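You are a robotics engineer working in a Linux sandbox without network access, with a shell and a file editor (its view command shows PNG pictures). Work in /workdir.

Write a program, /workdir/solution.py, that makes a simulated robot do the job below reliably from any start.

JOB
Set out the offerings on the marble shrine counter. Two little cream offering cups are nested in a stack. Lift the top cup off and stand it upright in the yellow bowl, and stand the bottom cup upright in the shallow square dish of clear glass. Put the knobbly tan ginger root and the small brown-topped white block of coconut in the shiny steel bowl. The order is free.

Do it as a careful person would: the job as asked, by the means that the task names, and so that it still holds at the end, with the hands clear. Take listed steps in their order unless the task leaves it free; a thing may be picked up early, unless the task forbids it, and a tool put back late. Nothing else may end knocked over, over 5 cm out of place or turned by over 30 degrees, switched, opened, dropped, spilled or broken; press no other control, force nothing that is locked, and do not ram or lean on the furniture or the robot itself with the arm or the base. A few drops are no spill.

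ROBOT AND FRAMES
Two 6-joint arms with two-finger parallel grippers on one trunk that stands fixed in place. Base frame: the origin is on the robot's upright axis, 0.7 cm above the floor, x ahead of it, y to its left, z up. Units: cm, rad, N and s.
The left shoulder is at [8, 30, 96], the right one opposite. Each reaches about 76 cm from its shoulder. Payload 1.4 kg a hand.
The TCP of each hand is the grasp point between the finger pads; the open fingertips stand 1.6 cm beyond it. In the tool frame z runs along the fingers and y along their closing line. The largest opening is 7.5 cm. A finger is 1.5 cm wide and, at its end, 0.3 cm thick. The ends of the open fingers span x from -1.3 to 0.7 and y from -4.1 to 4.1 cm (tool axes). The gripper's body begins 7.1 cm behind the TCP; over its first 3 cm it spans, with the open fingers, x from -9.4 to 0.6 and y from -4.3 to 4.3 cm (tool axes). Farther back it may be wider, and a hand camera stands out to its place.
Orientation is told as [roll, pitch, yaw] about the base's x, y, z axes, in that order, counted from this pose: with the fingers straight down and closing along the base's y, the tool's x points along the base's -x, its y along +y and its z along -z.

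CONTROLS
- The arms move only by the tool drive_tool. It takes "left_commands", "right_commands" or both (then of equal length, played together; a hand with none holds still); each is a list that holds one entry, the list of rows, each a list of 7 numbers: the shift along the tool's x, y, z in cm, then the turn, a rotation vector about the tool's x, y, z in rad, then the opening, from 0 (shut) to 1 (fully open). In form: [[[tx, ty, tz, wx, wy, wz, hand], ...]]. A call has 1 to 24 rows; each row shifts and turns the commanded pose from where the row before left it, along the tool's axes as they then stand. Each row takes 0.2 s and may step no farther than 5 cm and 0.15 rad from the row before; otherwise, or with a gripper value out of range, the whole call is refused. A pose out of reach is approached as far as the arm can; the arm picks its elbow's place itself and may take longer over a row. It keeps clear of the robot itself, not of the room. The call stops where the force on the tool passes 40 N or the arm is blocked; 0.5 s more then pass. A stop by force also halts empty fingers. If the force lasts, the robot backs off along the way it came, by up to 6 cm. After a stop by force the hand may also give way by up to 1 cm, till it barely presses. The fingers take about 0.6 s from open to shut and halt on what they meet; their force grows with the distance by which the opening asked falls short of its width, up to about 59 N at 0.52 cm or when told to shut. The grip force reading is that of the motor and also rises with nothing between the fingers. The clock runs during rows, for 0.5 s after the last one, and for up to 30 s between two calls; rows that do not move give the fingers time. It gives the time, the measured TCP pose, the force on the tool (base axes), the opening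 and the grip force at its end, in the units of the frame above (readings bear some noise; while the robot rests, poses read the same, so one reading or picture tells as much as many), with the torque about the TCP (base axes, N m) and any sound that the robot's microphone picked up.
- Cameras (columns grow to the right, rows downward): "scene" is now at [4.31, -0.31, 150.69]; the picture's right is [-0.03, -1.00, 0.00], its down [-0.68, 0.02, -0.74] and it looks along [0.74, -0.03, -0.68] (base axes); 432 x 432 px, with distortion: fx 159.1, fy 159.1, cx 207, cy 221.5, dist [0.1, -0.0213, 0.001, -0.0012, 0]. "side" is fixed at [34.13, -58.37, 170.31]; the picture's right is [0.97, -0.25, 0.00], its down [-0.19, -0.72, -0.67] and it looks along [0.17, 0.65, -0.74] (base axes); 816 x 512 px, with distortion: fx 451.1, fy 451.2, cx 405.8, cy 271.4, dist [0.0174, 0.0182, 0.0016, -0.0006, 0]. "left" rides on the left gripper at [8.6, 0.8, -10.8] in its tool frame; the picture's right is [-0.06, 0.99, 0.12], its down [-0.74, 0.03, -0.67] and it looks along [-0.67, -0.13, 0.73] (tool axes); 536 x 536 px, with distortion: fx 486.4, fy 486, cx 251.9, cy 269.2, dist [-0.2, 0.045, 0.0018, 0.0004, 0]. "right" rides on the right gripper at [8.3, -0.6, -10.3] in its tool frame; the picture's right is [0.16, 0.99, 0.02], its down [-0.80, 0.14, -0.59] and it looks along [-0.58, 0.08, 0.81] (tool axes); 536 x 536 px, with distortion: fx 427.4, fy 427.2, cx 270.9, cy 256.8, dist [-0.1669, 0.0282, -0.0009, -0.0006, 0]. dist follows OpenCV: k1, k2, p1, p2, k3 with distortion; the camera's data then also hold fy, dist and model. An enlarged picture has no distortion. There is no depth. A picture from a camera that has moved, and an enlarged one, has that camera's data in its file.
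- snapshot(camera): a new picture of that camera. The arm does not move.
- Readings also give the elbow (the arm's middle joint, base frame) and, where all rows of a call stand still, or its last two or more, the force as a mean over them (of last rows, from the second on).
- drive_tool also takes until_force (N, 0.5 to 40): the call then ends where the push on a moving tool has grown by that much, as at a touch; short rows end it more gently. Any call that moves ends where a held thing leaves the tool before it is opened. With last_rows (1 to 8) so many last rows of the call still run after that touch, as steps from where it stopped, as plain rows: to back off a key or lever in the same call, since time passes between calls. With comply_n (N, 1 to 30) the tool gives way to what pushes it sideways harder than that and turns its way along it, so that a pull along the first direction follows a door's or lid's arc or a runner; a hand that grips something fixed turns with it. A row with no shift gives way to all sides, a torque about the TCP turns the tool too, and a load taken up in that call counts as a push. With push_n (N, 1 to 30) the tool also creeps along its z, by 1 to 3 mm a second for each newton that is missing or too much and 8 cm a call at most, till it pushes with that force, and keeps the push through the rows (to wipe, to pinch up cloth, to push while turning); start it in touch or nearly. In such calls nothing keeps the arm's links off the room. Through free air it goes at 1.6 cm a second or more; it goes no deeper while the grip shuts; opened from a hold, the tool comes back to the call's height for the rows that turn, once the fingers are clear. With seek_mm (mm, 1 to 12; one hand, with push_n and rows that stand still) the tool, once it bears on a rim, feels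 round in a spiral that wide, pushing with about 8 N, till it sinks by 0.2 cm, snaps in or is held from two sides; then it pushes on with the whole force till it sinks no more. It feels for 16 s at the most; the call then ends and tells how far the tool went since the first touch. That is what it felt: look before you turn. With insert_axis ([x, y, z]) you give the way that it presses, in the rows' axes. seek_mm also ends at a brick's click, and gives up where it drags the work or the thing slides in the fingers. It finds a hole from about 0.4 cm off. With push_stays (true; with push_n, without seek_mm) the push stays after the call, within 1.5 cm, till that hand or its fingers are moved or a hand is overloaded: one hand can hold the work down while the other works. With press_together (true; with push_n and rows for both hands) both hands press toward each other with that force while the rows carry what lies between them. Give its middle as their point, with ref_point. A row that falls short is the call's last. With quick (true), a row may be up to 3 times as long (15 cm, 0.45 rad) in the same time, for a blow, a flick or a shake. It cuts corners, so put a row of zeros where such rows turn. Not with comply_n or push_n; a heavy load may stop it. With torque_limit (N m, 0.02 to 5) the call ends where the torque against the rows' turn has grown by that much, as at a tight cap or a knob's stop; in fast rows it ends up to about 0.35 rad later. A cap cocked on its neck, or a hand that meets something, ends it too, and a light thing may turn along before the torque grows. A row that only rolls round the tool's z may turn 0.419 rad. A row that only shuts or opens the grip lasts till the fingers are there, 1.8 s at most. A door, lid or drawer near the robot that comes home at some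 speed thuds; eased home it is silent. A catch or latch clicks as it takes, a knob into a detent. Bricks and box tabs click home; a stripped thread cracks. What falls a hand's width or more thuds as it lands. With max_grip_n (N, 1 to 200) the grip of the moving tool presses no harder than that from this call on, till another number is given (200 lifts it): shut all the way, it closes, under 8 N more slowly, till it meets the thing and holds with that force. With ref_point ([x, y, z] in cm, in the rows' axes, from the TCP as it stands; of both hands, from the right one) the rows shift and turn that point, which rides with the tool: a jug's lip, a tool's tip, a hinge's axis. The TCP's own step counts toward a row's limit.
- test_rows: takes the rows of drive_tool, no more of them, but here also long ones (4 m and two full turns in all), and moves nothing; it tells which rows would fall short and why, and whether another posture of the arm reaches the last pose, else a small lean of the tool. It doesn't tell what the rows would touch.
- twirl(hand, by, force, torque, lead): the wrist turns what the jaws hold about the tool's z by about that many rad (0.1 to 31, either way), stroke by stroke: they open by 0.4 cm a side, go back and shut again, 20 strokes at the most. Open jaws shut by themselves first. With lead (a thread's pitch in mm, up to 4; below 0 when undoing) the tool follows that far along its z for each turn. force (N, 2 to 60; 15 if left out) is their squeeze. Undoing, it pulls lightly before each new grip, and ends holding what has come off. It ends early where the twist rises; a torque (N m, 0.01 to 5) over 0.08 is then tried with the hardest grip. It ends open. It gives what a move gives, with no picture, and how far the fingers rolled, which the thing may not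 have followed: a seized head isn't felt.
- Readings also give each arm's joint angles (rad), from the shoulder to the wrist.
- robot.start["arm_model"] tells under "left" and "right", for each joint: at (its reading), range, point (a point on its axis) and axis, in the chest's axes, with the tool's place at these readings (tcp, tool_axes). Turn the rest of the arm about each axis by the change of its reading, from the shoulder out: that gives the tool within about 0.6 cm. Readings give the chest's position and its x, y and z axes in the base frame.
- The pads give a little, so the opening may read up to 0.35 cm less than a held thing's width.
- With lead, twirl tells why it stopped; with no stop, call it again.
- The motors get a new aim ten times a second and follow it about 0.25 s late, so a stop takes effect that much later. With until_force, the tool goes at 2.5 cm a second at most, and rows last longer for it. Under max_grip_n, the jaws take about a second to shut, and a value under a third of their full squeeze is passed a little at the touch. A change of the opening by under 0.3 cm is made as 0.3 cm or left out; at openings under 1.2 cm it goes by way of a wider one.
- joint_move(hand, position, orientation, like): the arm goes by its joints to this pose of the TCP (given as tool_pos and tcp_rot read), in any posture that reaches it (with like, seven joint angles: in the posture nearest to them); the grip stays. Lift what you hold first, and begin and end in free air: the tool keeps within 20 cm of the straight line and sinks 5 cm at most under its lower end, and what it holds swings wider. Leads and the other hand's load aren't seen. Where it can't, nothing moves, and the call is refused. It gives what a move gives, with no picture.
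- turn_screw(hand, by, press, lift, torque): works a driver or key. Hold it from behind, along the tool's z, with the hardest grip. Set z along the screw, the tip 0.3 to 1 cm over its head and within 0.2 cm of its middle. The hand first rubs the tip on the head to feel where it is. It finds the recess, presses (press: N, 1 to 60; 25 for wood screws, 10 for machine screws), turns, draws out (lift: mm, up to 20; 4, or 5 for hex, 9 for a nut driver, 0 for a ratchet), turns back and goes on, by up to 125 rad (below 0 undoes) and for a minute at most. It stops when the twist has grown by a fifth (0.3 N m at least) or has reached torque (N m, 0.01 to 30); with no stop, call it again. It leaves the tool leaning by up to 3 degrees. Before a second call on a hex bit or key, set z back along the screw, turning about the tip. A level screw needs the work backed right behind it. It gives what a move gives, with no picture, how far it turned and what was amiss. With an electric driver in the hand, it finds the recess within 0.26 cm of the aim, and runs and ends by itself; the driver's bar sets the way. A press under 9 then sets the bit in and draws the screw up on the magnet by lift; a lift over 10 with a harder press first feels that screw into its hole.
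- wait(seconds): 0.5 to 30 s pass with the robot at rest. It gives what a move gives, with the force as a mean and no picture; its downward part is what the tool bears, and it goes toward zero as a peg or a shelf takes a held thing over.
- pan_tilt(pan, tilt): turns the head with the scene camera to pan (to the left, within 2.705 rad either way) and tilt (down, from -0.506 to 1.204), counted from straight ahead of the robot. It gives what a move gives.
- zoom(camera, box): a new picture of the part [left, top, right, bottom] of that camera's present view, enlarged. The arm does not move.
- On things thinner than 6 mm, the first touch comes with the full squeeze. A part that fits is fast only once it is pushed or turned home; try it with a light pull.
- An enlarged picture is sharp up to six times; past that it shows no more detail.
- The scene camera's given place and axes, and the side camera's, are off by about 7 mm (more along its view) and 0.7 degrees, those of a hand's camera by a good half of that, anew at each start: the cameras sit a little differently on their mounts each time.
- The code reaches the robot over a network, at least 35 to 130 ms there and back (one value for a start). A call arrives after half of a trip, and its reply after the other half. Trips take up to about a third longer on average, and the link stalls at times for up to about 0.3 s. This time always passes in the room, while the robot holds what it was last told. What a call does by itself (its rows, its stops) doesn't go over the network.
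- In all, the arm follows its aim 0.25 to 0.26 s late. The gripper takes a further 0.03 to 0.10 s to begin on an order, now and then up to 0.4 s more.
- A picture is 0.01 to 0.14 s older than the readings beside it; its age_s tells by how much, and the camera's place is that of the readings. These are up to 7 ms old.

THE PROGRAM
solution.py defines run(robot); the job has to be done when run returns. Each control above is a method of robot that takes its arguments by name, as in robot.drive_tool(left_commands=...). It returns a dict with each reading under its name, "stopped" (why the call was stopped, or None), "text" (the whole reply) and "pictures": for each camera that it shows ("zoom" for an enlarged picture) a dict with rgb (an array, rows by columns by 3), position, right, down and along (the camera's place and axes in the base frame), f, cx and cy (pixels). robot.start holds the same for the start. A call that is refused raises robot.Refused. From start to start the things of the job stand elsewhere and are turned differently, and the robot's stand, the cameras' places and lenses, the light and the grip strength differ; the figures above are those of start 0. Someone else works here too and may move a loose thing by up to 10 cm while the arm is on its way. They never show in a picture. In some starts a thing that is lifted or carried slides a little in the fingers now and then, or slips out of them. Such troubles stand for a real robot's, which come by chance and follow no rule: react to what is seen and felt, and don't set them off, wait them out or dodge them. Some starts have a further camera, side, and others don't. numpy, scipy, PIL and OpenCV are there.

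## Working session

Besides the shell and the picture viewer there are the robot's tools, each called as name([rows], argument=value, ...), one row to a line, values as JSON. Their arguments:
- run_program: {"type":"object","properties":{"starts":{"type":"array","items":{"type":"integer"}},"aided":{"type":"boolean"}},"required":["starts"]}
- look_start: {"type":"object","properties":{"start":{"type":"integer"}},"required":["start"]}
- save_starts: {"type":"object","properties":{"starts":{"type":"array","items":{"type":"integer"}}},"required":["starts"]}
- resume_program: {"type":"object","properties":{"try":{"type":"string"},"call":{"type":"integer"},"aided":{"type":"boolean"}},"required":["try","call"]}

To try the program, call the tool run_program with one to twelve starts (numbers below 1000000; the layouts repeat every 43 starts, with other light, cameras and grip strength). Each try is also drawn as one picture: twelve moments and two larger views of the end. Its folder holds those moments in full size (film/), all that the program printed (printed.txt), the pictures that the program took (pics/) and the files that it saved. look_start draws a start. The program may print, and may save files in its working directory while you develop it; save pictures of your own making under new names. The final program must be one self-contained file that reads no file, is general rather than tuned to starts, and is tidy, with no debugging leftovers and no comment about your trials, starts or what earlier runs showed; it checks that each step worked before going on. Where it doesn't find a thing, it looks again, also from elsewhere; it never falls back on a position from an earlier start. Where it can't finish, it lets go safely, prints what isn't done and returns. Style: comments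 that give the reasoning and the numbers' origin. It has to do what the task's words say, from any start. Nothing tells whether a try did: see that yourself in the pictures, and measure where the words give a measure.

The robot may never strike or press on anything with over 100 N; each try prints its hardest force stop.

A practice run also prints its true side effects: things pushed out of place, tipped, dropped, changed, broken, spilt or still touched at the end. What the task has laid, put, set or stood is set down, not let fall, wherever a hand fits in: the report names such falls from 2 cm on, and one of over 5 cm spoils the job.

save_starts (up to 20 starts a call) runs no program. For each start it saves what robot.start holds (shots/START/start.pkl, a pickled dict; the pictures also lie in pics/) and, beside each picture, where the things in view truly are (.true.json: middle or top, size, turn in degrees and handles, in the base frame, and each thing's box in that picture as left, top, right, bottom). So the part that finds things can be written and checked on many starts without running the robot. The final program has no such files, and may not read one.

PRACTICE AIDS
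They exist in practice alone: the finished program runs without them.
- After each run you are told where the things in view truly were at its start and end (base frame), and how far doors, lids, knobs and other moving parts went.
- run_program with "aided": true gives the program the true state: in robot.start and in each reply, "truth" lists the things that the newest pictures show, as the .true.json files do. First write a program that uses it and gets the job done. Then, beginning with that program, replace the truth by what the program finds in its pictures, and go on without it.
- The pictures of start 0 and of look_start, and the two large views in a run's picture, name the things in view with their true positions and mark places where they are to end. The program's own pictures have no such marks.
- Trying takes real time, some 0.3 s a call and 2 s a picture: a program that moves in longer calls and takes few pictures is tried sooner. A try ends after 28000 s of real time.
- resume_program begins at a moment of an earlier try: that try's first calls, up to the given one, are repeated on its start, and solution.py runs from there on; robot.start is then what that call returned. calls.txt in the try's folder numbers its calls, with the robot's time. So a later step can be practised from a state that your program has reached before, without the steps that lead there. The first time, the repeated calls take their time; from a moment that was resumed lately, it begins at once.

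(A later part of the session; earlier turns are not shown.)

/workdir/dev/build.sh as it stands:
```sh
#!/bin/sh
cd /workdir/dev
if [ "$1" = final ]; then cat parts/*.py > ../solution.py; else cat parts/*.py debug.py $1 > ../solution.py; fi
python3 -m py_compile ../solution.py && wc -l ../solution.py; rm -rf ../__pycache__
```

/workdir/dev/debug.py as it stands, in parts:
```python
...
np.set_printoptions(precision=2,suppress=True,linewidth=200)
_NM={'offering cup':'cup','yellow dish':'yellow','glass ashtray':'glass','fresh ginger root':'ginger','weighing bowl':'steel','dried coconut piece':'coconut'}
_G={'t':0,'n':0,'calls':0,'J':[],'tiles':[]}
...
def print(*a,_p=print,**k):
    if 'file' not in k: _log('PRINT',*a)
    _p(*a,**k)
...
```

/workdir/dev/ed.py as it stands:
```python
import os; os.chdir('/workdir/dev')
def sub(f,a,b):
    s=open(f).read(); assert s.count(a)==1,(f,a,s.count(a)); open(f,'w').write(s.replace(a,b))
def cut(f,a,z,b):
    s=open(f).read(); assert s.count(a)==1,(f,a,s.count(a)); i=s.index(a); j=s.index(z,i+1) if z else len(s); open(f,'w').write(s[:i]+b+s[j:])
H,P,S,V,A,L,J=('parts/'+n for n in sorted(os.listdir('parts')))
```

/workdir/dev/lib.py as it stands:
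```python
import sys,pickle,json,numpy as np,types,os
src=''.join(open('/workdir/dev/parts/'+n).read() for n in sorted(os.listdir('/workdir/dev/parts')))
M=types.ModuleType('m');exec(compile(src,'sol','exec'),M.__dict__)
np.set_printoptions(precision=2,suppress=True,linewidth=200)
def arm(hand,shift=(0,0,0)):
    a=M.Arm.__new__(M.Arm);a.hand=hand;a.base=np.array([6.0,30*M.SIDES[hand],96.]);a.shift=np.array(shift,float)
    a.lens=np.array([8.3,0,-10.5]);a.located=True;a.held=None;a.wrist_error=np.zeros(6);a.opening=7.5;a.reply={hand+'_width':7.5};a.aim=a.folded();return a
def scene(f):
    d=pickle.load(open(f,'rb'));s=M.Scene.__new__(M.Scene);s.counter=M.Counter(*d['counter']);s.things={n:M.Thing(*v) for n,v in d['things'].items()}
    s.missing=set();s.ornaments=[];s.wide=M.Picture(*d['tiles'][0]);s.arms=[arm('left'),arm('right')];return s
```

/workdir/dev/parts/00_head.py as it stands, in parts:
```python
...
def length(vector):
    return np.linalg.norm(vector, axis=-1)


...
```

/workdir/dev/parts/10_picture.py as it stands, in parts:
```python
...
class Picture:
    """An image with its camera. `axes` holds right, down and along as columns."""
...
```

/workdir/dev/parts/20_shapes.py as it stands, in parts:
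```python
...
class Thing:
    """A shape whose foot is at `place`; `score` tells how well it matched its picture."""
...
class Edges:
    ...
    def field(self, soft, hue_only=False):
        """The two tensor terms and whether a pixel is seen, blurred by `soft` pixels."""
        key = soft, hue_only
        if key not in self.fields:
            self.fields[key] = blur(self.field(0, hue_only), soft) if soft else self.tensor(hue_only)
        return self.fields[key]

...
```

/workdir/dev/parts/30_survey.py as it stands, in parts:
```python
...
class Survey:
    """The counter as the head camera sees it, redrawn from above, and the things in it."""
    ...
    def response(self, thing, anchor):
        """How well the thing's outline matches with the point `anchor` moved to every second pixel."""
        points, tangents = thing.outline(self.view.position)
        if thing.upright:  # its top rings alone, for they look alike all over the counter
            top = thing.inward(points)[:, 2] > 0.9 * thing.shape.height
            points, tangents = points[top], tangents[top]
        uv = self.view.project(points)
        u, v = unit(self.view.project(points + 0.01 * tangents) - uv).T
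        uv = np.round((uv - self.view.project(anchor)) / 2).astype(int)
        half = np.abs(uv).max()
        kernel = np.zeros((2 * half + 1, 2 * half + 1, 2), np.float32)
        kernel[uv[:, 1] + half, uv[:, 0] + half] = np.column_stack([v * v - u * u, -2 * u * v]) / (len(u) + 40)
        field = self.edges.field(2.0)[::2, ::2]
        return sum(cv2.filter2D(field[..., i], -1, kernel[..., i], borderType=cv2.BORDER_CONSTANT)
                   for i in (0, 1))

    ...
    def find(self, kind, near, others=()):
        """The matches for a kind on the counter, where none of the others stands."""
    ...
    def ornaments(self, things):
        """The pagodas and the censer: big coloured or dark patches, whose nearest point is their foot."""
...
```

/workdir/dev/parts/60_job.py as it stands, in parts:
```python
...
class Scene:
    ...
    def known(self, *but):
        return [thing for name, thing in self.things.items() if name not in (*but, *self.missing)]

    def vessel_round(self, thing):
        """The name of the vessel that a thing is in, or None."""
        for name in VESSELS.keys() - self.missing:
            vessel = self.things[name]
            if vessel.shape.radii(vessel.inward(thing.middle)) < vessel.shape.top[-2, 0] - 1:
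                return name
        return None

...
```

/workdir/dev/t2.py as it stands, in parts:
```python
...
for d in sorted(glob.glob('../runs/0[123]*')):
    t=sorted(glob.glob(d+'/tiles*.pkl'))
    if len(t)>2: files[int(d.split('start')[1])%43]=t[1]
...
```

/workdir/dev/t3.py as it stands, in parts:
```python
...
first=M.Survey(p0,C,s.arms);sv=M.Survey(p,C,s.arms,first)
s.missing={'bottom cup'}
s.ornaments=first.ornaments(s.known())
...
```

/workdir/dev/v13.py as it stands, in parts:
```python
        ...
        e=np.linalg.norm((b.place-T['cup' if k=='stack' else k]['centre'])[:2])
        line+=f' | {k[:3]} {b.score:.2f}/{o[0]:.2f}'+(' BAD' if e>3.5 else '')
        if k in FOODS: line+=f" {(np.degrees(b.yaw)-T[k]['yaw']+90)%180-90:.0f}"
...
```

View /workdir/dev/m.png

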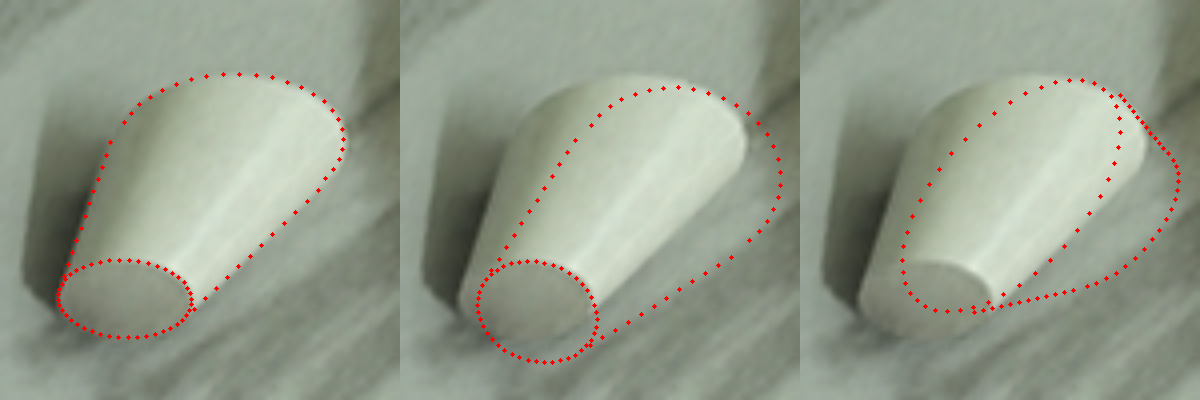

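```bash
cd /workdir/dev; cat > t4.py <<'EOF'
from lib import *
import cv2,glob,re
mode=sys.argv[1]
if mode!='base':
    a,b,c=map(float,mode.split(','))
    src2=src.replace('field = self.edges.field(2.0)[::2, ::2]',f'field = (self.edges.field({a}) - {b} * self.edges.field({c}))[::2, ::2]');assert src2!=src
    exec(compile(src2,'sol','exec'),M.__dict__)
def load(f):
    d=pickle.load(open(f,'rb'));return d,[M.Picture(*t) for t in d['tiles']]
out=[];seen=set()
for R in sorted(glob.glob('/workdir/runs/0[23]*')):
    fs=sorted(glob.glob(R+'/tiles*.pkl'));first=None
    for f in fs[1:]:
        d=pickle.load(open(f,'rb'))
        if len(d['tiles'])<4 or not d.get('truth'): continue
        ly=[t for t in d['truth'] if t['name']=='offering cup' and 70<t.get('tilt',0)<82 and 90<t['centre'][2]<d['counter'][0]+2.5]
        if len(ly)!=1: continue
        key=(R,round(ly[0]['centre'][0]),round(ly[0]['centre'][1]))
        if key in seen: continue
        seen.add(key)
        s=scene(f);C=s.counter
        if 'bottom cup' not in s.things: continue
        if s.vessel_round(M.Thing('cup',ly[0]['centre'])): continue
        first=first or M.Survey(load(fs[0])[1],C,s.arms);sv=M.Survey(load(f)[1],C,s.arms,first)
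        up=[t for t in d['truth'] if t['name']=='offering cup' and t is not ly[0]][0]
        name=max(('top cup','bottom cup'),key=lambda n:M.length((s.things[n].middle-up['centre'])*M.LEVEL))
        s.missing={name};s.ornaments=first.ornaments(s.known())
        F=sv.find('cup',s.things[name].middle,s.known(name)+s.ornaments)
        b=max(F,key=lambda t:t.score-0.1*(not t.upright));e=M.length((b.middle-ly[0]['centre'])*M.LEVEL)
        out.append(f"{b.score:.2f}"+('U' if b.upright else '')+(f'/{e:.0f}cm' if e>2.2 else ''))
print(mode,len(out),sum(len(o)==4 and float(o)>1.1 for o in out),' '.join(out))
EOF
(python3 t4.py base > o0.txt &  python3 t4.py 1.5,0.8,5 > o1.txt; wait; cat o0.txt o1.txt)
```

```text
base 18 16 1.16 1.57 1.56 1.54 1.37 1.39 0.86/23cm 1.31 1.17 1.20 1.50 1.30 1.34 1.29 1.44 1.50 1.37 0.80U
1.5,0.8,5 18 17 1.16 1.57 1.56 1.54 1.37 1.39 0.80/17cm 1.31 1.16 1.20 1.50 1.30 1.34 1.29 1.44 1.50 1.37 1.19
```

```bash
cd /workdir/dev; cat > e.py <<'EOF'
from ed import *
sub(V,'''            points, tangents = points[top], tangents[top]
''','''            points, tangents, field = points[top], tangents[top], self.edges.field(2.0)
        else:  # sharp edges alone, for its straight flanks would match any broad streak
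            field = self.edges.field(1.5) - 0.8 * self.edges.field(5.0)
''')
sub(V,'''        field = self.edges.field(2.0)[::2, ::2]
        return sum(cv2.filter2D(field[..., i], -1,''','''        return sum(cv2.filter2D(field[::2, ::2, i], -1,''')
EOF
python3 e.py; python3 t3.py | head -2; sh build.sh final
```

```text
[('pagoda', array([58.31, 50.36, 96.68])), ('pagoda', array([ 55.91, -37.12,  96.68])), ('pagoda', array([ 55.92, -15.99,  96.68]))]
[ 41.74 -46.96  98.5 ] 1.1937696 False -28.73691093922478 1.0
1643 ../solution.py
```

run_program(starts=[1])

```text
start 1: the program ran to its end; ended at 218 s after 151 calls; force stops 0; side effects: none; picture: runs/036_start1/film.png
truly, at the start (base frame, cm): offering cup middle [46.5, -0.7, 98.3], turned 174.0 degrees; yellow dish middle [43.0, -13.4, 98.3], turned 143.0 degrees; offering cup middle [46.5, -0.7, 97.1], turned 174.0 degrees; glass ashtray middle [49.1, -34.7, 96.5], turned -109.0 degrees; fresh ginger root middle [60.2, 27.3, 96.4], turned -120.0 degrees; weighing bowl middle [55.7, 10.6, 98.1], turned -8.0 degrees; dried coconut piece middle [51.1, 29.1, 96.1], turned 101.0 degrees; offering vase middle [42.5, -72.1, 103.6], turned 168.0 degrees; pagoda ornament middle [57.6, -50.5, 114.5], turned 155.0 degrees; incense bowl middle [58.3, 54.0, 99.8], turned -157.0 degrees; pagoda ornament middle [68.5, 39.4, 107.1], turned 139.0 degrees; pagoda ornament middle [61.2, -22.3, 111.4], turned 145.0 degrees
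truly, at the end (base frame, cm): offering cup middle [43.4, -14.2, 97.5], turned 162.0 degrees; yellow dish middle [43.0, -13.4, 98.3], turned 143.0 degrees; offering cup middle [49.3, -34.8, 97.9], turned 137.0 degrees; glass ashtray middle [49.1, -34.7, 96.5], turned -108.0 degrees; fresh ginger root middle [54.8, 9.1, 96.8], turned 113.0 degrees; weighing bowl middle [55.7, 10.5, 98.1], turned -9.0 degrees; dried coconut piece middle [56.9, 11.3, 96.5], turned 122.0 degrees
```

```bash
cd /workdir/dev; sh build.sh
```

```text
1738 ../solution.py
```

run_program(starts=[54,57,63,66,46,51,59,65,71,73,45,58], aided=true)

```text
start 54: the program ran to its end; ended at 345 s after 180 calls; force stops 0; side effects: fresh ginger root was let fall 3 cm into its place; picture: runs/037_start54/film.png
truly, at the start (base frame, cm): offering cup middle [62.1, 1.3, 98.3], turned 176.0 degrees; yellow dish middle [73.9, -6.5, 98.4], turned -37.0 degrees; offering cup middle [62.1, 1.3, 97.1], turned 176.0 degrees; glass ashtray middle [63.5, -27.3, 96.6], turned -23.0 degrees; fresh ginger root middle [66.7, 35.8, 96.4], turned 118.0 degrees; weighing bowl middle [68.9, 14.9, 98.1], turned 90.0 degrees; dried coconut piece middle [61.2, 43.9, 96.1], turned 61.0 degrees; pagoda ornament middle [75.0, -47.0, 114.1], turned -141.0 degrees; incense bowl middle [70.9, 56.4, 99.9], turned -154.0 degrees; pagoda ornament middle [80.7, -23.2, 110.7], turned -174.0 degrees; pagoda ornament middle [82.4, 35.9, 106.9], turned -161.0 degrees
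truly, at the end (base frame, cm): offering cup middle [73.5, -6.2, 97.5], turned 165.0 degrees; yellow dish middle [73.8, -6.6, 98.4], turned -35.0 degrees; offering cup middle [63.6, -27.3, 98.0], turned 148.0 degrees; glass ashtray middle [63.5, -27.3, 96.6], turned -23.0 degrees; fresh ginger root middle [68.8, 13.7, 96.8], turned 106.0 degrees; weighing bowl middle [68.7, 14.8, 98.1], turned 90.0 degrees; dried coconut piece middle [69.3, 16.8, 97.4], turned -22.0 degrees
Moving the top cup: the load slipped out of the right hand.

start 57: the program ran to its end; ended at 320 s after 172 calls; force stops 0; side effects: none; picture: runs/037_start57/film.png
truly, at the start (base frame, cm): offering cup middle [56.3, -2.1, 97.5], turned 176.0 degrees; yellow dish middle [71.9, -4.5, 97.6], turned 76.0 degrees; offering cup middle [56.3, -2.1, 96.3], turned 176.0 degrees; glass ashtray middle [57.3, -27.1, 95.7], turned -53.0 degrees; fresh ginger root middle [60.6, 22.9, 95.6], turned 90.0 degrees; weighing bowl middle [54.7, 8.9, 97.3], turned 172.0 degrees; dried coconut piece middle [59.1, 31.5, 95.3], turned -54.0 degrees; pagoda ornament middle [73.6, 36.0, 105.6], turned 133.0 degrees; incense bowl middle [65.6, 53.0, 99.0], turned 133.0 degrees
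truly, at the end (base frame, cm): offering cup middle [71.8, -3.7, 96.7], turned 164.0 degrees; yellow dish middle [71.6, -4.4, 97.6], turned 75.0 degrees; offering cup middle [57.5, -27.2, 97.2], turned 152.0 degrees; glass ashtray middle [57.3, -27.1, 95.7], turned -53.0 degrees; fresh ginger root middle [52.5, 8.6, 96.1], turned 100.0 degrees; weighing bowl middle [54.3, 8.7, 97.3], turned 172.0 degrees; dried coconut piece middle [56.3, 8.5, 96.3], turned -99.0 degrees
Moving the bottom cup: the bottom cup is no longer where it was.

start 63: the program ran to its end; ended at 280 s after 156 calls; force stops 0; side effects: none; picture: runs/037_start63/film.png
truly, at the start (base frame, cm): offering cup middle [60.1, 2.0, 98.9], turned -174.0 degrees; yellow dish middle [73.0, -3.4, 99.0], turned 106.0 degrees; offering cup middle [60.1, 2.0, 97.7], turned -174.0 degrees; glass ashtray middle [60.2, -28.7, 97.2], turned 72.0 degrees; fresh ginger root middle [62.4, 37.5, 97.0], turned 153.0 degrees; weighing bowl middle [56.9, 16.4, 98.7], turned -112.0 degrees; dried coconut piece middle [53.7, 38.6, 96.7], turned 8.0 degrees; incense bowl middle [58.0, 59.2, 100.4], turned 148.0 degrees; pagoda ornament middle [79.3, -15.5, 110.9], turned -179.0 degrees
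truly, at the end (base frame, cm): offering cup middle [72.9, -3.9, 98.1], turned 177.0 degrees; yellow dish middle [72.9, -3.6, 99.0], turned 107.0 degrees; offering cup middle [61.4, -29.2, 98.6], turned 157.0 degrees; glass ashtray middle [60.2, -28.7, 97.2], turned 72.0 degrees; fresh ginger root middle [57.2, 17.7, 97.4], turned -164.0 degrees; weighing bowl middle [57.0, 16.4, 98.7], turned -112.0 degrees; dried coconut piece middle [57.4, 14.8, 98.1], turned -64.0 degrees

start 66: the program ran to its end; ended at 362 s after 180 calls; force stops 0; side effects: offering cup tipped; fresh ginger root was let fall 4 cm into its place; picture: runs/037_start66/film.png
truly, at the start (base frame, cm): offering cup middle [60.3, -0.5, 98.7], turned -177.0 degrees; yellow dish middle [73.5, -3.8, 98.8], turned 17.0 degrees; offering cup middle [60.3, -0.5, 97.5], turned -177.0 degrees; glass ashtray middle [64.1, -26.9, 97.0], turned 60.0 degrees; fresh ginger root middle [61.5, 37.1, 96.8], turned -91.0 degrees; weighing bowl middle [71.3, 12.4, 98.5], turned -103.0 degrees; dried coconut piece middle [63.6, 24.8, 96.5], turned -162.0 degrees; incense bowl middle [62.3, 55.8, 100.3], turned -162.0 degrees; pagoda ornament middle [77.5, 40.8, 107.2], turned 145.0 degrees; pagoda ornament middle [79.4, -19.2, 111.7], turned 176.0 degrees
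truly, at the end (base frame, cm): offering cup middle [73.9, -2.8, 98.4], turned 165.0 degrees; yellow dish middle [73.5, -3.8, 98.8], turned 17.0 degrees; offering cup middle [64.2, -26.9, 98.4], turned 159.0 degrees; glass ashtray middle [64.1, -26.9, 97.0], turned 60.0 degrees; fresh ginger root middle [71.9, 12.5, 97.2], turned 167.0 degrees; weighing bowl middle [71.1, 12.6, 98.5], turned -104.0 degrees; dried coconut piece middle [71.6, 14.9, 97.9], turned 173.0 degrees
Moving the bottom cup: the bottom cup is no longer where it was.
Moving the top cup: there is no way to take the top cup.
Moving the top cup: there is no way to take the top cup.
Moving the top cup: there is no way to take the top cup.
Moving the top cup: there is no way to take the top cup.
Moving the top cup: there is no way to take the top cup.
Not done: the top cup isn't seen in the yellow bowl.

start 46: the program ran to its end; ended at 241 s after 159 calls; force stops 0; side effects: none; picture: runs/037_start46/film.png
truly, at the start (base frame, cm): offering cup middle [54.7, -7.7, 98.7], turned 174.0 degrees; yellow dish middle [70.0, -16.8, 98.8], turned -178.0 degrees; offering cup middle [54.7, -7.7, 97.6], turned 174.0 degrees; glass ashtray middle [55.9, -40.5, 97.1], turned 48.0 degrees; fresh ginger root middle [65.2, 19.7, 96.9], turned 154.0 degrees; weighing bowl middle [71.5, 2.4, 98.5], turned -32.0 degrees; dried coconut piece middle [54.5, 26.9, 96.6], turned -176.0 degrees; incense bowl middle [64.4, 48.0, 100.3], turned 135.0 degrees; pagoda ornament middle [78.3, 22.2, 107.0], turned -180.0 degrees; pagoda ornament middle [72.3, -34.8, 111.7], turned -150.0 degrees
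truly, at the end (base frame, cm): offering cup middle [70.4, -16.6, 98.0], turned 162.0 degrees; yellow dish middle [69.9, -16.8, 98.8], turned -179.0 degrees; offering cup middle [56.5, -40.8, 98.5], turned 136.0 degrees; glass ashtray middle [55.9, -40.5, 97.1], turned 48.0 degrees; fresh ginger root middle [72.7, 4.5, 97.5], turned 153.0 degrees; weighing bowl middle [71.4, 2.6, 98.5], turned -33.0 degrees; dried coconut piece middle [70.4, 1.7, 97.0], turned 125.0 degrees

start 51: the program ran to its end; ended at 376 s after 219 calls; force stops 0; side effects: none; picture: runs/037_start51/film.png
truly, at the start (base frame, cm): offering cup middle [59.7, -17.1, 98.5], turned 175.0 degrees; yellow dish middle [59.4, -30.8, 98.6], turned -16.0 degrees; offering cup middle [59.7, -17.1, 97.3], turned 175.0 degrees; glass ashtray middle [56.9, -50.1, 96.8], turned 167.0 degrees; fresh ginger root middle [57.8, 9.7, 96.6], turned 2.0 degrees; weighing bowl middle [76.8, -8.0, 98.3], turned -120.0 degrees; dried coconut piece middle [61.6, 25.3, 96.3], turned 4.0 degrees; incense bowl middle [70.1, 38.8, 100.1], turned 124.0 degrees
truly, at the end (base frame, cm): offering cup middle [59.4, -30.7, 97.7], turned 164.0 degrees; yellow dish middle [59.4, -30.8, 98.6], turned -16.0 degrees; offering cup middle [57.1, -49.9, 98.2], turned 144.0 degrees; glass ashtray middle [56.9, -50.1, 96.8], turned 167.0 degrees; fresh ginger root middle [75.9, -8.9, 97.0], turned 28.0 degrees; weighing bowl middle [76.4, -8.2, 98.3], turned -121.0 degrees; dried coconut piece middle [74.1, -7.9, 97.8], turned -109.0 degrees
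Moving the coconut: the right hand can't set its load down there.

start 59: the program ran to its end; ended at 295 s after 165 calls; force stops 0; side effects: fresh ginger root was let fall 3 cm into its place; picture: runs/037_start59/film.png
truly, at the start (base frame, cm): offering cup middle [59.3, -8.9, 97.0], turned 177.0 degrees; yellow dish middle [59.3, -21.7, 97.1], turned -94.0 degrees; offering cup middle [59.3, -8.9, 95.8], turned 177.0 degrees; glass ashtray middle [55.6, -41.8, 95.3], turned 64.0 degrees; fresh ginger root middle [56.6, 16.1, 95.1], turned 82.0 degrees; weighing bowl middle [75.8, 10.7, 96.8], turned -40.0 degrees; dried coconut piece middle [63.5, 36.1, 94.8], turned 144.0 degrees; incense bowl middle [68.0, 48.5, 98.5], turned 170.0 degrees; pagoda ornament middle [72.9, -32.2, 109.4], turned 179.0 degrees; pagoda ornament middle [78.5, 32.3, 106.4], turned 131.0 degrees
truly, at the end (base frame, cm): offering cup middle [59.4, -21.8, 96.2], turned 158.0 degrees; yellow dish middle [59.3, -21.7, 97.1], turned -94.0 degrees; offering cup middle [55.5, -41.9, 96.7], turned 142.0 degrees; glass ashtray middle [55.6, -41.8, 95.3], turned 64.0 degrees; fresh ginger root middle [76.4, 11.3, 95.8], turned 114.0 degrees; weighing bowl middle [75.7, 10.7, 96.8], turned -40.0 degrees; dried coconut piece middle [73.7, 10.8, 95.9], turned 93.0 degrees

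start 65: the program ran to its end; ended at 305 s after 158 calls; force stops 0; side effects: fresh ginger root was let fall 4 cm into its place; picture: runs/037_start65/film.png
truly, at the start (base frame, cm): offering cup middle [63.8, -3.9, 98.0], turned -179.0 degrees; yellow dish middle [69.3, -14.7, 98.1], turned 91.0 degrees; offering cup middle [63.8, -3.9, 96.9], turned -179.0 degrees; glass ashtray middle [64.4, -32.4, 96.4], turned -95.0 degrees; fresh ginger root middle [61.5, 19.3, 96.2], turned -170.0 degrees; weighing bowl middle [76.3, 12.2, 97.9], turned -111.0 degrees; dried coconut piece middle [63.5, 27.2, 95.9], turned 131.0 degrees; incense bowl middle [66.9, 52.0, 99.6], turned 171.0 degrees; pagoda ornament middle [77.7, 38.7, 108.1], turned -171.0 degrees; pagoda ornament middle [80.7, -28.7, 109.7], turned -175.0 degrees
truly, at the end (base frame, cm): offering cup middle [70.0, -14.6, 97.3], turned 173.0 degrees; yellow dish middle [69.2, -14.9, 98.1], turned 94.0 degrees; offering cup middle [65.0, -33.0, 97.8], turned 155.0 degrees; glass ashtray middle [64.4, -32.4, 96.4], turned -95.0 degrees; fresh ginger root middle [75.7, 11.9, 96.6], turned 152.0 degrees; weighing bowl middle [76.3, 12.2, 97.9], turned -111.0 degrees; dried coconut piece middle [73.2, 12.8, 98.9], turned 172.0 degrees

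start 71: the program ran to its end; ended at 278 s after 155 calls; force stops 0; side effects: none; picture: runs/037_start71/film.png
truly, at the start (base frame, cm): offering cup middle [57.8, 1.3, 97.2], turned -179.0 degrees; yellow dish middle [63.0, -18.5, 97.3], turned -89.0 degrees; offering cup middle [57.8, 1.3, 96.0], turned -179.0 degrees; glass ashtray middle [55.4, -33.4, 95.5], turned 65.0 degrees; fresh ginger root middle [54.5, 23.3, 95.3], turned 98.0 degrees; weighing bowl middle [74.2, 17.0, 97.0], turned 26.0 degrees; dried coconut piece middle [53.1, 34.4, 95.0], turned -53.0 degrees; incense bowl middle [61.3, 58.6, 98.7], turned 156.0 degrees
truly, at the end (base frame, cm): offering cup middle [63.5, -18.7, 96.4], turned 161.0 degrees; yellow dish middle [63.0, -18.5, 97.3], turned -89.0 degrees; offering cup middle [56.1, -33.6, 96.9], turned 145.0 degrees; glass ashtray middle [55.4, -33.4, 95.5], turned 65.0 degrees; fresh ginger root middle [74.8, 17.1, 96.0], turned -168.0 degrees; weighing bowl middle [73.9, 17.1, 97.0], turned 29.0 degrees; dried coconut piece middle [71.9, 17.3, 96.8], turned -13.0 degrees

start 73: the program ran to its end; ended at 434 s after 230 calls; force stops 0; side effects: fresh ginger root was let fall 4 cm into its place; picture: runs/037_start73/film.png
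truly, at the start (base frame, cm): offering cup middle [56.6, -9.3, 97.2], turned 175.0 degrees; yellow dish middle [54.1, -28.7, 97.2], turned -20.0 degrees; offering cup middle [56.6, -9.3, 96.0], turned 175.0 degrees; glass ashtray middle [54.0, -42.9, 95.4], turned 84.0 degrees; fresh ginger root middle [53.7, 20.0, 95.3], turned -174.0 degrees; weighing bowl middle [71.2, 5.0, 97.0], turned -85.0 degrees; dried coconut piece middle [63.5, 25.0, 95.0], turned 2.0 degrees; incense bowl middle [65.5, 47.9, 98.7], turned 146.0 degrees; pagoda ornament middle [77.2, 30.4, 105.7], turned -178.0 degrees; pagoda ornament middle [68.2, -32.4, 108.4], turned -155.0 degrees
truly, at the end (base frame, cm): offering cup middle [53.9, -28.7, 96.4], turned 149.0 degrees; yellow dish middle [54.1, -28.7, 97.2], turned -20.0 degrees; offering cup middle [54.0, -43.1, 96.8], turned 129.0 degrees; glass ashtray middle [54.0, -42.9, 95.4], turned 84.0 degrees; fresh ginger root middle [71.7, 5.4, 95.7], turned 151.0 degrees; weighing bowl middle [71.0, 5.1, 97.0], turned -84.0 degrees; dried coconut piece middle [69.0, 5.7, 96.7], turned -14.0 degrees

start 45: the program did not end by itself; ended at 108 s after 68 calls; force stops 0; side effects: none; picture: runs/037_start45/film.png
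truly, at the start (base frame, cm): offering cup middle [51.8, 31.6, 98.5], turned -137.0 degrees; yellow dish middle [60.4, 23.0, 98.6], turned -44.0 degrees; offering cup middle [51.8, 31.6, 97.4], turned -137.0 degrees; glass ashtray middle [67.9, 9.5, 96.9], turned -74.0 degrees; fresh ginger root middle [42.6, 58.4, 96.7], turned 66.0 degrees; weighing bowl middle [56.7, 47.0, 98.4], turned 113.0 degrees; dried coconut piece middle [25.6, 68.1, 96.4], turned -7.0 degrees; incense bowl middle [16.9, 77.5, 100.1], turned -173.0 degrees; pagoda ornament middle [35.9, 75.0, 108.4], turned -149.0 degrees; pagoda ornament middle [16.2, 98.0, 104.6], turned -112.0 degrees
truly, at the end (base frame, cm): offering cup middle [60.9, 22.9, 97.8], turned -147.0 degrees; yellow dish middle [60.4, 23.0, 98.6], turned -44.0 degrees; offering cup middle [58.0, 35.2, 97.4], turned -151.0 degrees; glass ashtray middle [67.9, 9.5, 96.9], turned -74.0 degrees; fresh ginger root middle [42.6, 58.4, 96.7], turned 66.0 degrees; weighing bowl middle [56.7, 47.0, 98.4], turned 113.0 degrees; dried coconut piece middle [25.6, 68.1, 96.4], turned -7.0 degrees; pagoda ornament middle [35.9, 75.0, 108.4], turned -149.0 degrees
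Moving the bottom cup: the bottom cup is no longer where it was.

start 58: the program ran to its end; ended at 311 s after 167 calls; force stops 0; side effects: none; picture: runs/037_start58/film.png
truly, at the start (base frame, cm): offering cup middle [31.3, -57.2, 98.0], turned 128.0 degrees; yellow dish middle [36.5, -66.3, 98.1], turned 21.0 degrees; offering cup middle [31.3, -57.2, 96.8], turned 128.0 degrees; glass ashtray middle [9.0, -82.6, 96.4], turned 5.0 degrees; fresh ginger root middle [52.4, -42.8, 96.1], turned 146.0 degrees; weighing bowl middle [48.8, -54.1, 97.8], turned 116.0 degrees; dried coconut piece middle [62.1, -46.0, 95.8], turned 126.0 degrees; pagoda ornament middle [28.7, -81.8, 110.4], turned 153.0 degrees
truly, at the end (base frame, cm): offering cup middle [36.9, -66.6, 97.2], turned 125.0 degrees; yellow dish middle [36.5, -66.2, 98.1], turned 21.0 degrees; offering cup middle [8.7, -83.1, 97.8], turned 91.0 degrees; glass ashtray middle [9.0, -82.6, 96.4], turned 5.0 degrees; fresh ginger root middle [48.6, -54.9, 96.5], turned 92.0 degrees; weighing bowl middle [48.8, -54.2, 97.8], turned 116.0 degrees; dried coconut piece middle [50.6, -53.2, 97.4], turned -151.0 degrees
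```

```bash
cd /workdir/runs; tail -25 037_start45/log.txt | cut -c1-260; cat 037_start45/printed.txt | tail; tail -3 037_start45/calls.txt | cut -c1-200; ls -lt 037_start45 | head -8; echo; sed -n 1,52p 037_start66/log.txt | grep -v " part " | cut -c1-260
```

```text
 32   53.7   confirm yellow 0.63 [-0.02  0.17  0.01]
 34   55.3   look l reg [-0.18  1.81 -0.25] [ 0.44 -1.96  2.56] held [0.87 0.06 2.07] lean 2 0.75
 34   55.3   confirm yellow 0.63 [ 0.05 -0.12 -0.01]
 34   55.3   landing 0.38 yaw -6 tilt 40 fall -0.00 0.0s
 37   58.9   settle [-0.08  0.02  0.08] trim [  1 -19  14 -22   0   1] F [-0.5, 0.6, -1.7]
 44   63.4   touch [ 0.09 -0.04 -0.07] [(60.9, 22.9, 97.8, 1), (51.7, 31.5, 97.4, 0)]
 45   64.4   grip 4.32 -> 4.52 20.40
 46   65.9   grip 4.64 -> 4.65 0.00
 47   66.9   grip 4.97 -> 4.96 0.10
 48   68.0   grip 5.52 -> 5.57 0.10
 55   75.2 survey |yel 60.2,24.0 1.58 |ste 56.5,48.1 1.54 |gla 67.7,10.6 1.38 |gin 42.9,59.7 1.50 |coc 25.6,69.8 1.34 |top 60.2,23.8 1.53H |bot 51.7,32.7 1.42 2.4s
 55   75.2   truth |cup0 60.9,22.9 y-147 t0 |yell 60.4,23.0 y-44 t0 |cup1 51.7,31.5 y-137 t0 |glas 67.9,9.5 y-74 t0 |ging 42.6,58.4 y66 t0 |stee 56.7,47.0 y113 t0 |coco 25.6,68.1 y-7 t0
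 55   75.2 transfer left cup reach 44 0.17 grasp 0.08 yaw -1 tilt 56 4.70 0.1s
 55   75.2 transfer right cup reach 76 none 0.0s
 57   82.2   look l reg [-0.5   1.39 -0.39] [-0.15 -1.8   2.63]
 57   82.2   confirm bottom cup 0.60 [-0.15 -0.06  0.03]
 58   82.2   glance |yel 60.2,24.0 1.58 |ste 56.5,48.1 1.54 |gla 67.7,10.6 1.38 |gin 42.9,59.7 1.50 |coc 25.6,69.8 1.34 |top 60.2,23.8 1.53H |bot 51.5,32.6 0.60 0.3s
 58   82.2 transfer left cup reach 44 0.25 grasp 0.08 yaw 3 tilt 56 4.70 0.1s
 60   85.1   look l NOREG [-0.5   1.39 -0.42] [-0.15 -1.8   2.63]
 60   85.1   confirm bottom cup 0.16 [ 0.22 -0.09  0.18]
 60   85.1 PRINT Moving the bottom cup: the bottom cup is no longer where it was.
 67   91.6 survey |yel 60.2,24.0 1.58 |ste 56.5,48.1 1.53 |gla 67.7,10.6 1.38 |gin 42.9,59.7 1.50 |coc 25.6,69.8 1.34 |top 60.2,23.8 1.53H |bot 58.0,36.4 1.43 9.5s
 67   91.6   truth |cup0 60.9,22.9 y-147 t0 |yell 60.4,23.0 y-44 t0 |cup1 58.0,35.2 y-151 t0 |glas 67.9,9.5 y-74 t0 |ging 42.6,58.4 y66 t0 |stee 56.7,47.0 y113 t0 |coco 25.6,68.1 y-7 t0
 67   91.6 transfer left ginger reach 45 1.64 grasp 0.69 yaw 67 tilt 28 3.00 0.8s
 67   91.6 transfer right ginger reach 95 none 0.0s
Moving the bottom cup: the bottom cup is no longer where it was.
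66 91.8 s zoom
67 91.9 s zoom
68 108.2 s drive_tool
total 11688
drwxr-xr-x 2 agent agent    4096 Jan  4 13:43 film
-rw-r--r-- 1 agent agent    5079 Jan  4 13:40 log.txt
-rw-r--r-- 1 agent agent  171523 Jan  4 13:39 s067.jpg
-rw-r--r-- 1 agent agent 2803551 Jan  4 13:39 tiles067.pkl
drwxr-xr-x 2 agent agent    4096 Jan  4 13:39 pics
-rw-r--r-- 1 agent agent   80666 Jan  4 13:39 h060.jpg
-rw-r--r-- 1 agent agent      65 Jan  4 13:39 printed.txt

  8   10.6 survey z 95.7 51-86 |yel 72.5,-3.1 1.63 |ste 70.3,13.0 1.43 |gla 63.5,-26.4 1.32 |gin 60.5,38.0 1.46 |coc 62.8,25.5 1.23 |top 59.5,0.1 1.49 14.4s
  8   10.6   truth |cup0 60.3,-0.5 y-177 t0 |yell 73.5,-3.8 y17 t0 |cup1 60.3,-0.5 y-177 t0 |glas 64.1,-26.9 y60 t0 |ging 61.5,37.1 y-91 t0 |stee 71.3,12.4 y-103 t0 |coco 63.6,24.8 y-162 t0
  8   10.6 transfer left stack reach 59 16.22 grasp 0.27 yaw -29 tilt 70 4.70 0.1s
  8   10.6 transfer right stack reach 59 9.08 grasp 0.21 yaw 29 tilt 66 4.70 0.1s
 10   31.8   look r reg [-1.73  0.86  0.05] [-1.46 -0.78  2.28]
 10   31.8   confirm top cup 0.72 [-0.09 -0.04 -0.01]
 11   31.8   glance |yel 72.5,-3.1 1.63 |ste 70.3,13.0 1.43 |gla 63.5,-26.4 1.32 |gin 60.5,38.0 1.46 |coc 62.8,25.5 1.23 |top 59.4,0.0 0.72 0.3s
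 11   31.8 transfer right stack reach 59 10.18 grasp 0.27 yaw 29 tilt 70 4.70 0.1s
 13   35.3   look r reg [-1.77  0.89 -0.14] [-1.21 -0.38  2.19]
 13   35.3   confirm top cup 0.63 [ 0.2   0.19 -0.06]
 16   38.9   settle [ 0.03 -0.03 -0.12] trim [-2  7 -6 -1  0  1] F [-1.9, -0.3, -1.6]
 17   38.9   look r NOREG [-1.77  0.89 -0.08] [-1.21 -0.38  2.19]
 17   38.9   confirm top cup 0.72 [ 0.06  0.09 -0.04]
 18   41.1   grip 0.00 -> 4.63 26.10
 23   45.3   settle [ 0.04 -0.04 -0.03] trim [  0 -13  -9 -19   1   1] F [0.8, 0.4, -1.3]
 30   52.9   settle [-0.02  0.07  0.3 ] trim [  1   5 -11  -7   0   3] F [-4.8, -2.4, -0.6]
 33   57.2   settle [ 0.03  0.01 -0.04] trim [  1   5 -11  -7   0   3] F [-4.6, -2.6, -2.3]
 37   62.2   look r NOREG [-1.77  0.89 -0.04] [-1.21 -0.38  2.19] held [1.65 0.05 1.61] lean 0 0.86
 37   62.2   landing 9.94 yaw 22 tilt 73 fall 1.82 0.0s
 39   64.3   look r NOREG [-1.77  0.89 -0.04] [-1.21 -0.38  2.19] held [ 1.64 -0.    1.57] lean 14 0.87
 39   64.3   confirm yellow 0.75 [-0.01 -0.13 -0.26]
 41   66.5   look r NOREG [-1.77  0.89  0.22] [-1.21 -0.38  2.19] held [1.64 0.03 1.65] lean 9 0.87
 41   66.5   confirm yellow 0.66 [0.75 0.19 0.29]
 41   66.5   landing 12.24 yaw 22 tilt 73 fall 2.07 0.0s
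 43   69.2   settle [-0.03  0.05  0.12] trim [-2  6 -6 -5  3 -1] F [0.9, -0.2, 1.0]
 48   73.4   touch [-0.01  0.04  0.25] [(72.9, -4.1, 100.6, 4), (60.4, -0.5, 97.5, 0)]
 49   75.3   grip 4.44 -> 4.64 18.30
 50   77.0   grip 4.76 -> 4.75 0.10
 51   78.2   grip 5.09 -> 5.04 0.10
 52   79.8   grip 5.64 -> 5.64 0.00
 60   89.3 survey |yel 72.5,-3.1 1.56 |ste 70.3,13.0 1.43 |gla 63.5,-26.4 1.33 |gin 60.5,38.0 1.54 |coc 62.8,25.5 1.31 |top 72.4,-0.6 1.16 L75/-82 |bot 59.6,0.0 1.31 3.4s
 60   89.3   truth |cup0 73.9,-2.8 y165 t41 |yell 73.5,-3.8 y17 t0 |cup1 60.4,-0.5 y-177 t0 |glas 64.1,-26.9 y60 t0 |ging 61.5,37.1 y-91 t0 |stee 71.3,12.4 y-103 t0 |coco 63.6,24.8 y-162 t0
 60   89.3 transfer left cup reach 59 none 0.2s
 60   89.3 transfer right cup reach 59 0.04 grasp 0.04 yaw 29 tilt 52 4.70 0.0s
 62  105.0   look r reg [-1.79  0.91  0.05] [-1.48 -0.88  2.3 ]
 62  105.0   confirm bottom cup 0.71 [-0.12 -0.02  0.02]
 63  105.0   glance |yel 72.5,-3.1 1.56 |ste 70.3,13.0 1.43 |gla 63.5,-26.4 1.33 |gin 60.5,38.0 1.54 |coc 62.8,25.5 1.31 |top 72.4,-0.6 1.16 L75/-82 |bot 59.5,0.0 0.71 0.3s
```

```bash
free -m; cat /sys/fs/cgroup/memory.max /sys/fs/cgroup/memory.events /sys/fs/cgroup/memory.peak 2>&1; dmesg 2>/dev/null | tail -5; df -h /workdir /tmp; du -sh /workdir/runs; ls /workdir/runs/037_start45; cd /workdir/runs; grep -h "end cpu" 037*/log.txt; sed -n 53,200p 037_start66/log.txt | grep -E "survey|truth|PRINT|transfer" | cut -c1-230 | tail -32
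```

```text
               total        used        free      shared  buff/cache   available
Mem:            3984         395        3196          13         628        3588
Swap:              0           0           0
cat: /sys/fs/cgroup/memory.max: No such file or directory
cat: /sys/fs/cgroup/memory.events: No such file or directory
cat: /sys/fs/cgroup/memory.peak: No such file or directory
Filesystem      Size  Used Avail Use% Mounted on
/dev/vda        252G  6.5G   75G   8% /
/dev/vda        252G  6.5G   75G   8% /
4.6G	/workdir/runs
calls.txt
film
film.png
h011.jpg
h014.jpg
h016.jpg
h030.jpg
h032.jpg
h034.jpg
h057.jpg
h060.jpg
log.txt
pics
printed.txt
s009.jpg
s012.jpg
s055.jpg
s058.jpg
s067.jpg
solution.py
tiles009.pkl
tiles012.pkl
tiles055.pkl
tiles058.pkl
tiles067.pkl
159  240.1 end cpu 90.57
219  375.9 end cpu 159.67
180  343.1 end cpu 107.78
172  318.8 end cpu 100.75
167  309.3 end cpu 84.53
165  293.1 end cpu 84.09
156  279.0 end cpu 87.93
158  303.9 end cpu 85.89
180  361.8 end cpu 92.62
155  276.1 end cpu 90.96
230  432.4 end cpu 112.57
 72  119.0   truth |cup0 73.9,-2.8 y165 t41 |yell 73.5,-3.8 y17 t0 |cup1 61.1,7.6 y-177 t0 |glas 64.1,-26.9 y60 t0 |ging 61.5,37.1 y-91 t0 |stee 71.3,12.4 y-103 t0 |coco 63.6,24.8 y-162 t0
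 72  119.0 transfer left ginger reach 53 7.92 grasp 2.63 yaw 0 tilt 50 5.90 3.3s
 72  119.0 transfer right ginger reach 85 none 0.0s
 75  156.2 transfer left ginger reach 53 8.36 grasp 2.60 yaw 0 tilt 42 5.90 2.8s
102  211.6 survey |yel 72.5,-3.1 1.61 |ste 70.3,13.1 1.38 |gla 63.5,-26.4 1.34 |gin 70.7,13.7 1.33H |coc 62.8,25.5 1.31 |top 72.5,-0.6 1.14 L75/-82 |bot 60.4,8.2 1.46 6.5s
102  211.6   truth |cup0 73.9,-2.8 y165 t41 |yell 73.5,-3.8 y17 t0 |cup1 61.1,7.6 y-177 t0 |glas 64.1,-26.9 y60 t0 |ging 72.0,12.9 y169 t0 |stee 71.3,12.4 y-104 t0 |coco 63.6,24.8 y-162 t0
102  211.6 transfer left coconut reach 55 5.36 grasp 0.71 yaw 15 tilt 50 2.84 0.4s
102  211.6 transfer right coconut reach 77 none 0.0s
105  228.8 transfer left coconut reach 55 5.34 grasp 0.71 yaw 16 tilt 50 2.84 0.4s
132  270.9 survey |yel 72.5,-3.1 1.62 |ste 70.2,13.3 1.36 |gla 63.5,-26.4 1.34 |gin 69.1,12.0 1.23H L71/81 |coc 70.8,14.8 0.57H |top 72.5,-0.6 1.15 L75/-82 |bot 60.4,8.2 1.46 10.9s
132  270.9   truth |cup0 73.9,-2.8 y165 t41 |yell 73.5,-3.8 y17 t0 |cup1 61.1,7.6 y-177 t0 |glas 64.1,-26.9 y60 t0 |ging 71.9,12.5 y167 t0 |stee 71.1,12.6 y-104 t0 |coco 71.6,14.9 y173 t50
132  270.9 transfer left cup reach 71 none 0.0s
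132  270.9 transfer right cup reach 71 none 0.0s
132  270.9 PRINT Moving the top cup: there is no way to take the top cup.
134  286.3 transfer left cup reach 57 none 0.2s
134  286.3 transfer right cup reach 64 0.15 grasp 0.17 yaw 23 tilt 62 4.70 0.0s
137  291.5 transfer right cup reach 64 0.13 grasp 0.15 yaw 27 tilt 62 4.70 0.0s
172  337.1 survey |yel 72.5,-3.1 1.62 |ste 70.2,13.3 1.37 |gla 63.5,-26.4 1.24 |gin 69.1,12.0 1.22H L71/81 |coc 70.8,14.8 0.57H |top 72.4,-0.5 1.16 L75/-82 |bot 63.1,-26.1 1.29H 12.7s
172  337.1   truth |cup0 73.9,-2.8 y165 t41 |yell 73.5,-3.8 y17 t0 |cup1 64.2,-26.9 y159 t0 |glas 64.1,-26.9 y60 t0 |ging 71.9,12.5 y167 t0 |stee 71.1,12.6 y-104 t0 |coco 71.6,14.9 y173 t50
172  337.1 transfer left cup reach 71 none 0.0s
172  337.1 transfer right cup reach 71 none 0.0s
172  337.1 PRINT Moving the top cup: there is no way to take the top cup.
174  354.3 transfer left cup reach 71 none 0.0s
174  354.3 transfer right cup reach 71 none 0.0s
174  354.3 PRINT Moving the top cup: there is no way to take the top cup.
176  356.8 transfer left cup reach 71 none 0.0s
176  356.8 transfer right cup reach 71 none 0.0s
176  356.8 PRINT Moving the top cup: there is no way to take the top cup.
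178  359.3 transfer left cup reach 71 none 0.0s
178  359.3 transfer right cup reach 71 none 0.0s
178  359.3 PRINT Moving the top cup: there is no way to take the top cup.
180  361.8 PRINT Not done: the top cup isn't seen in the yellow bowl.
```

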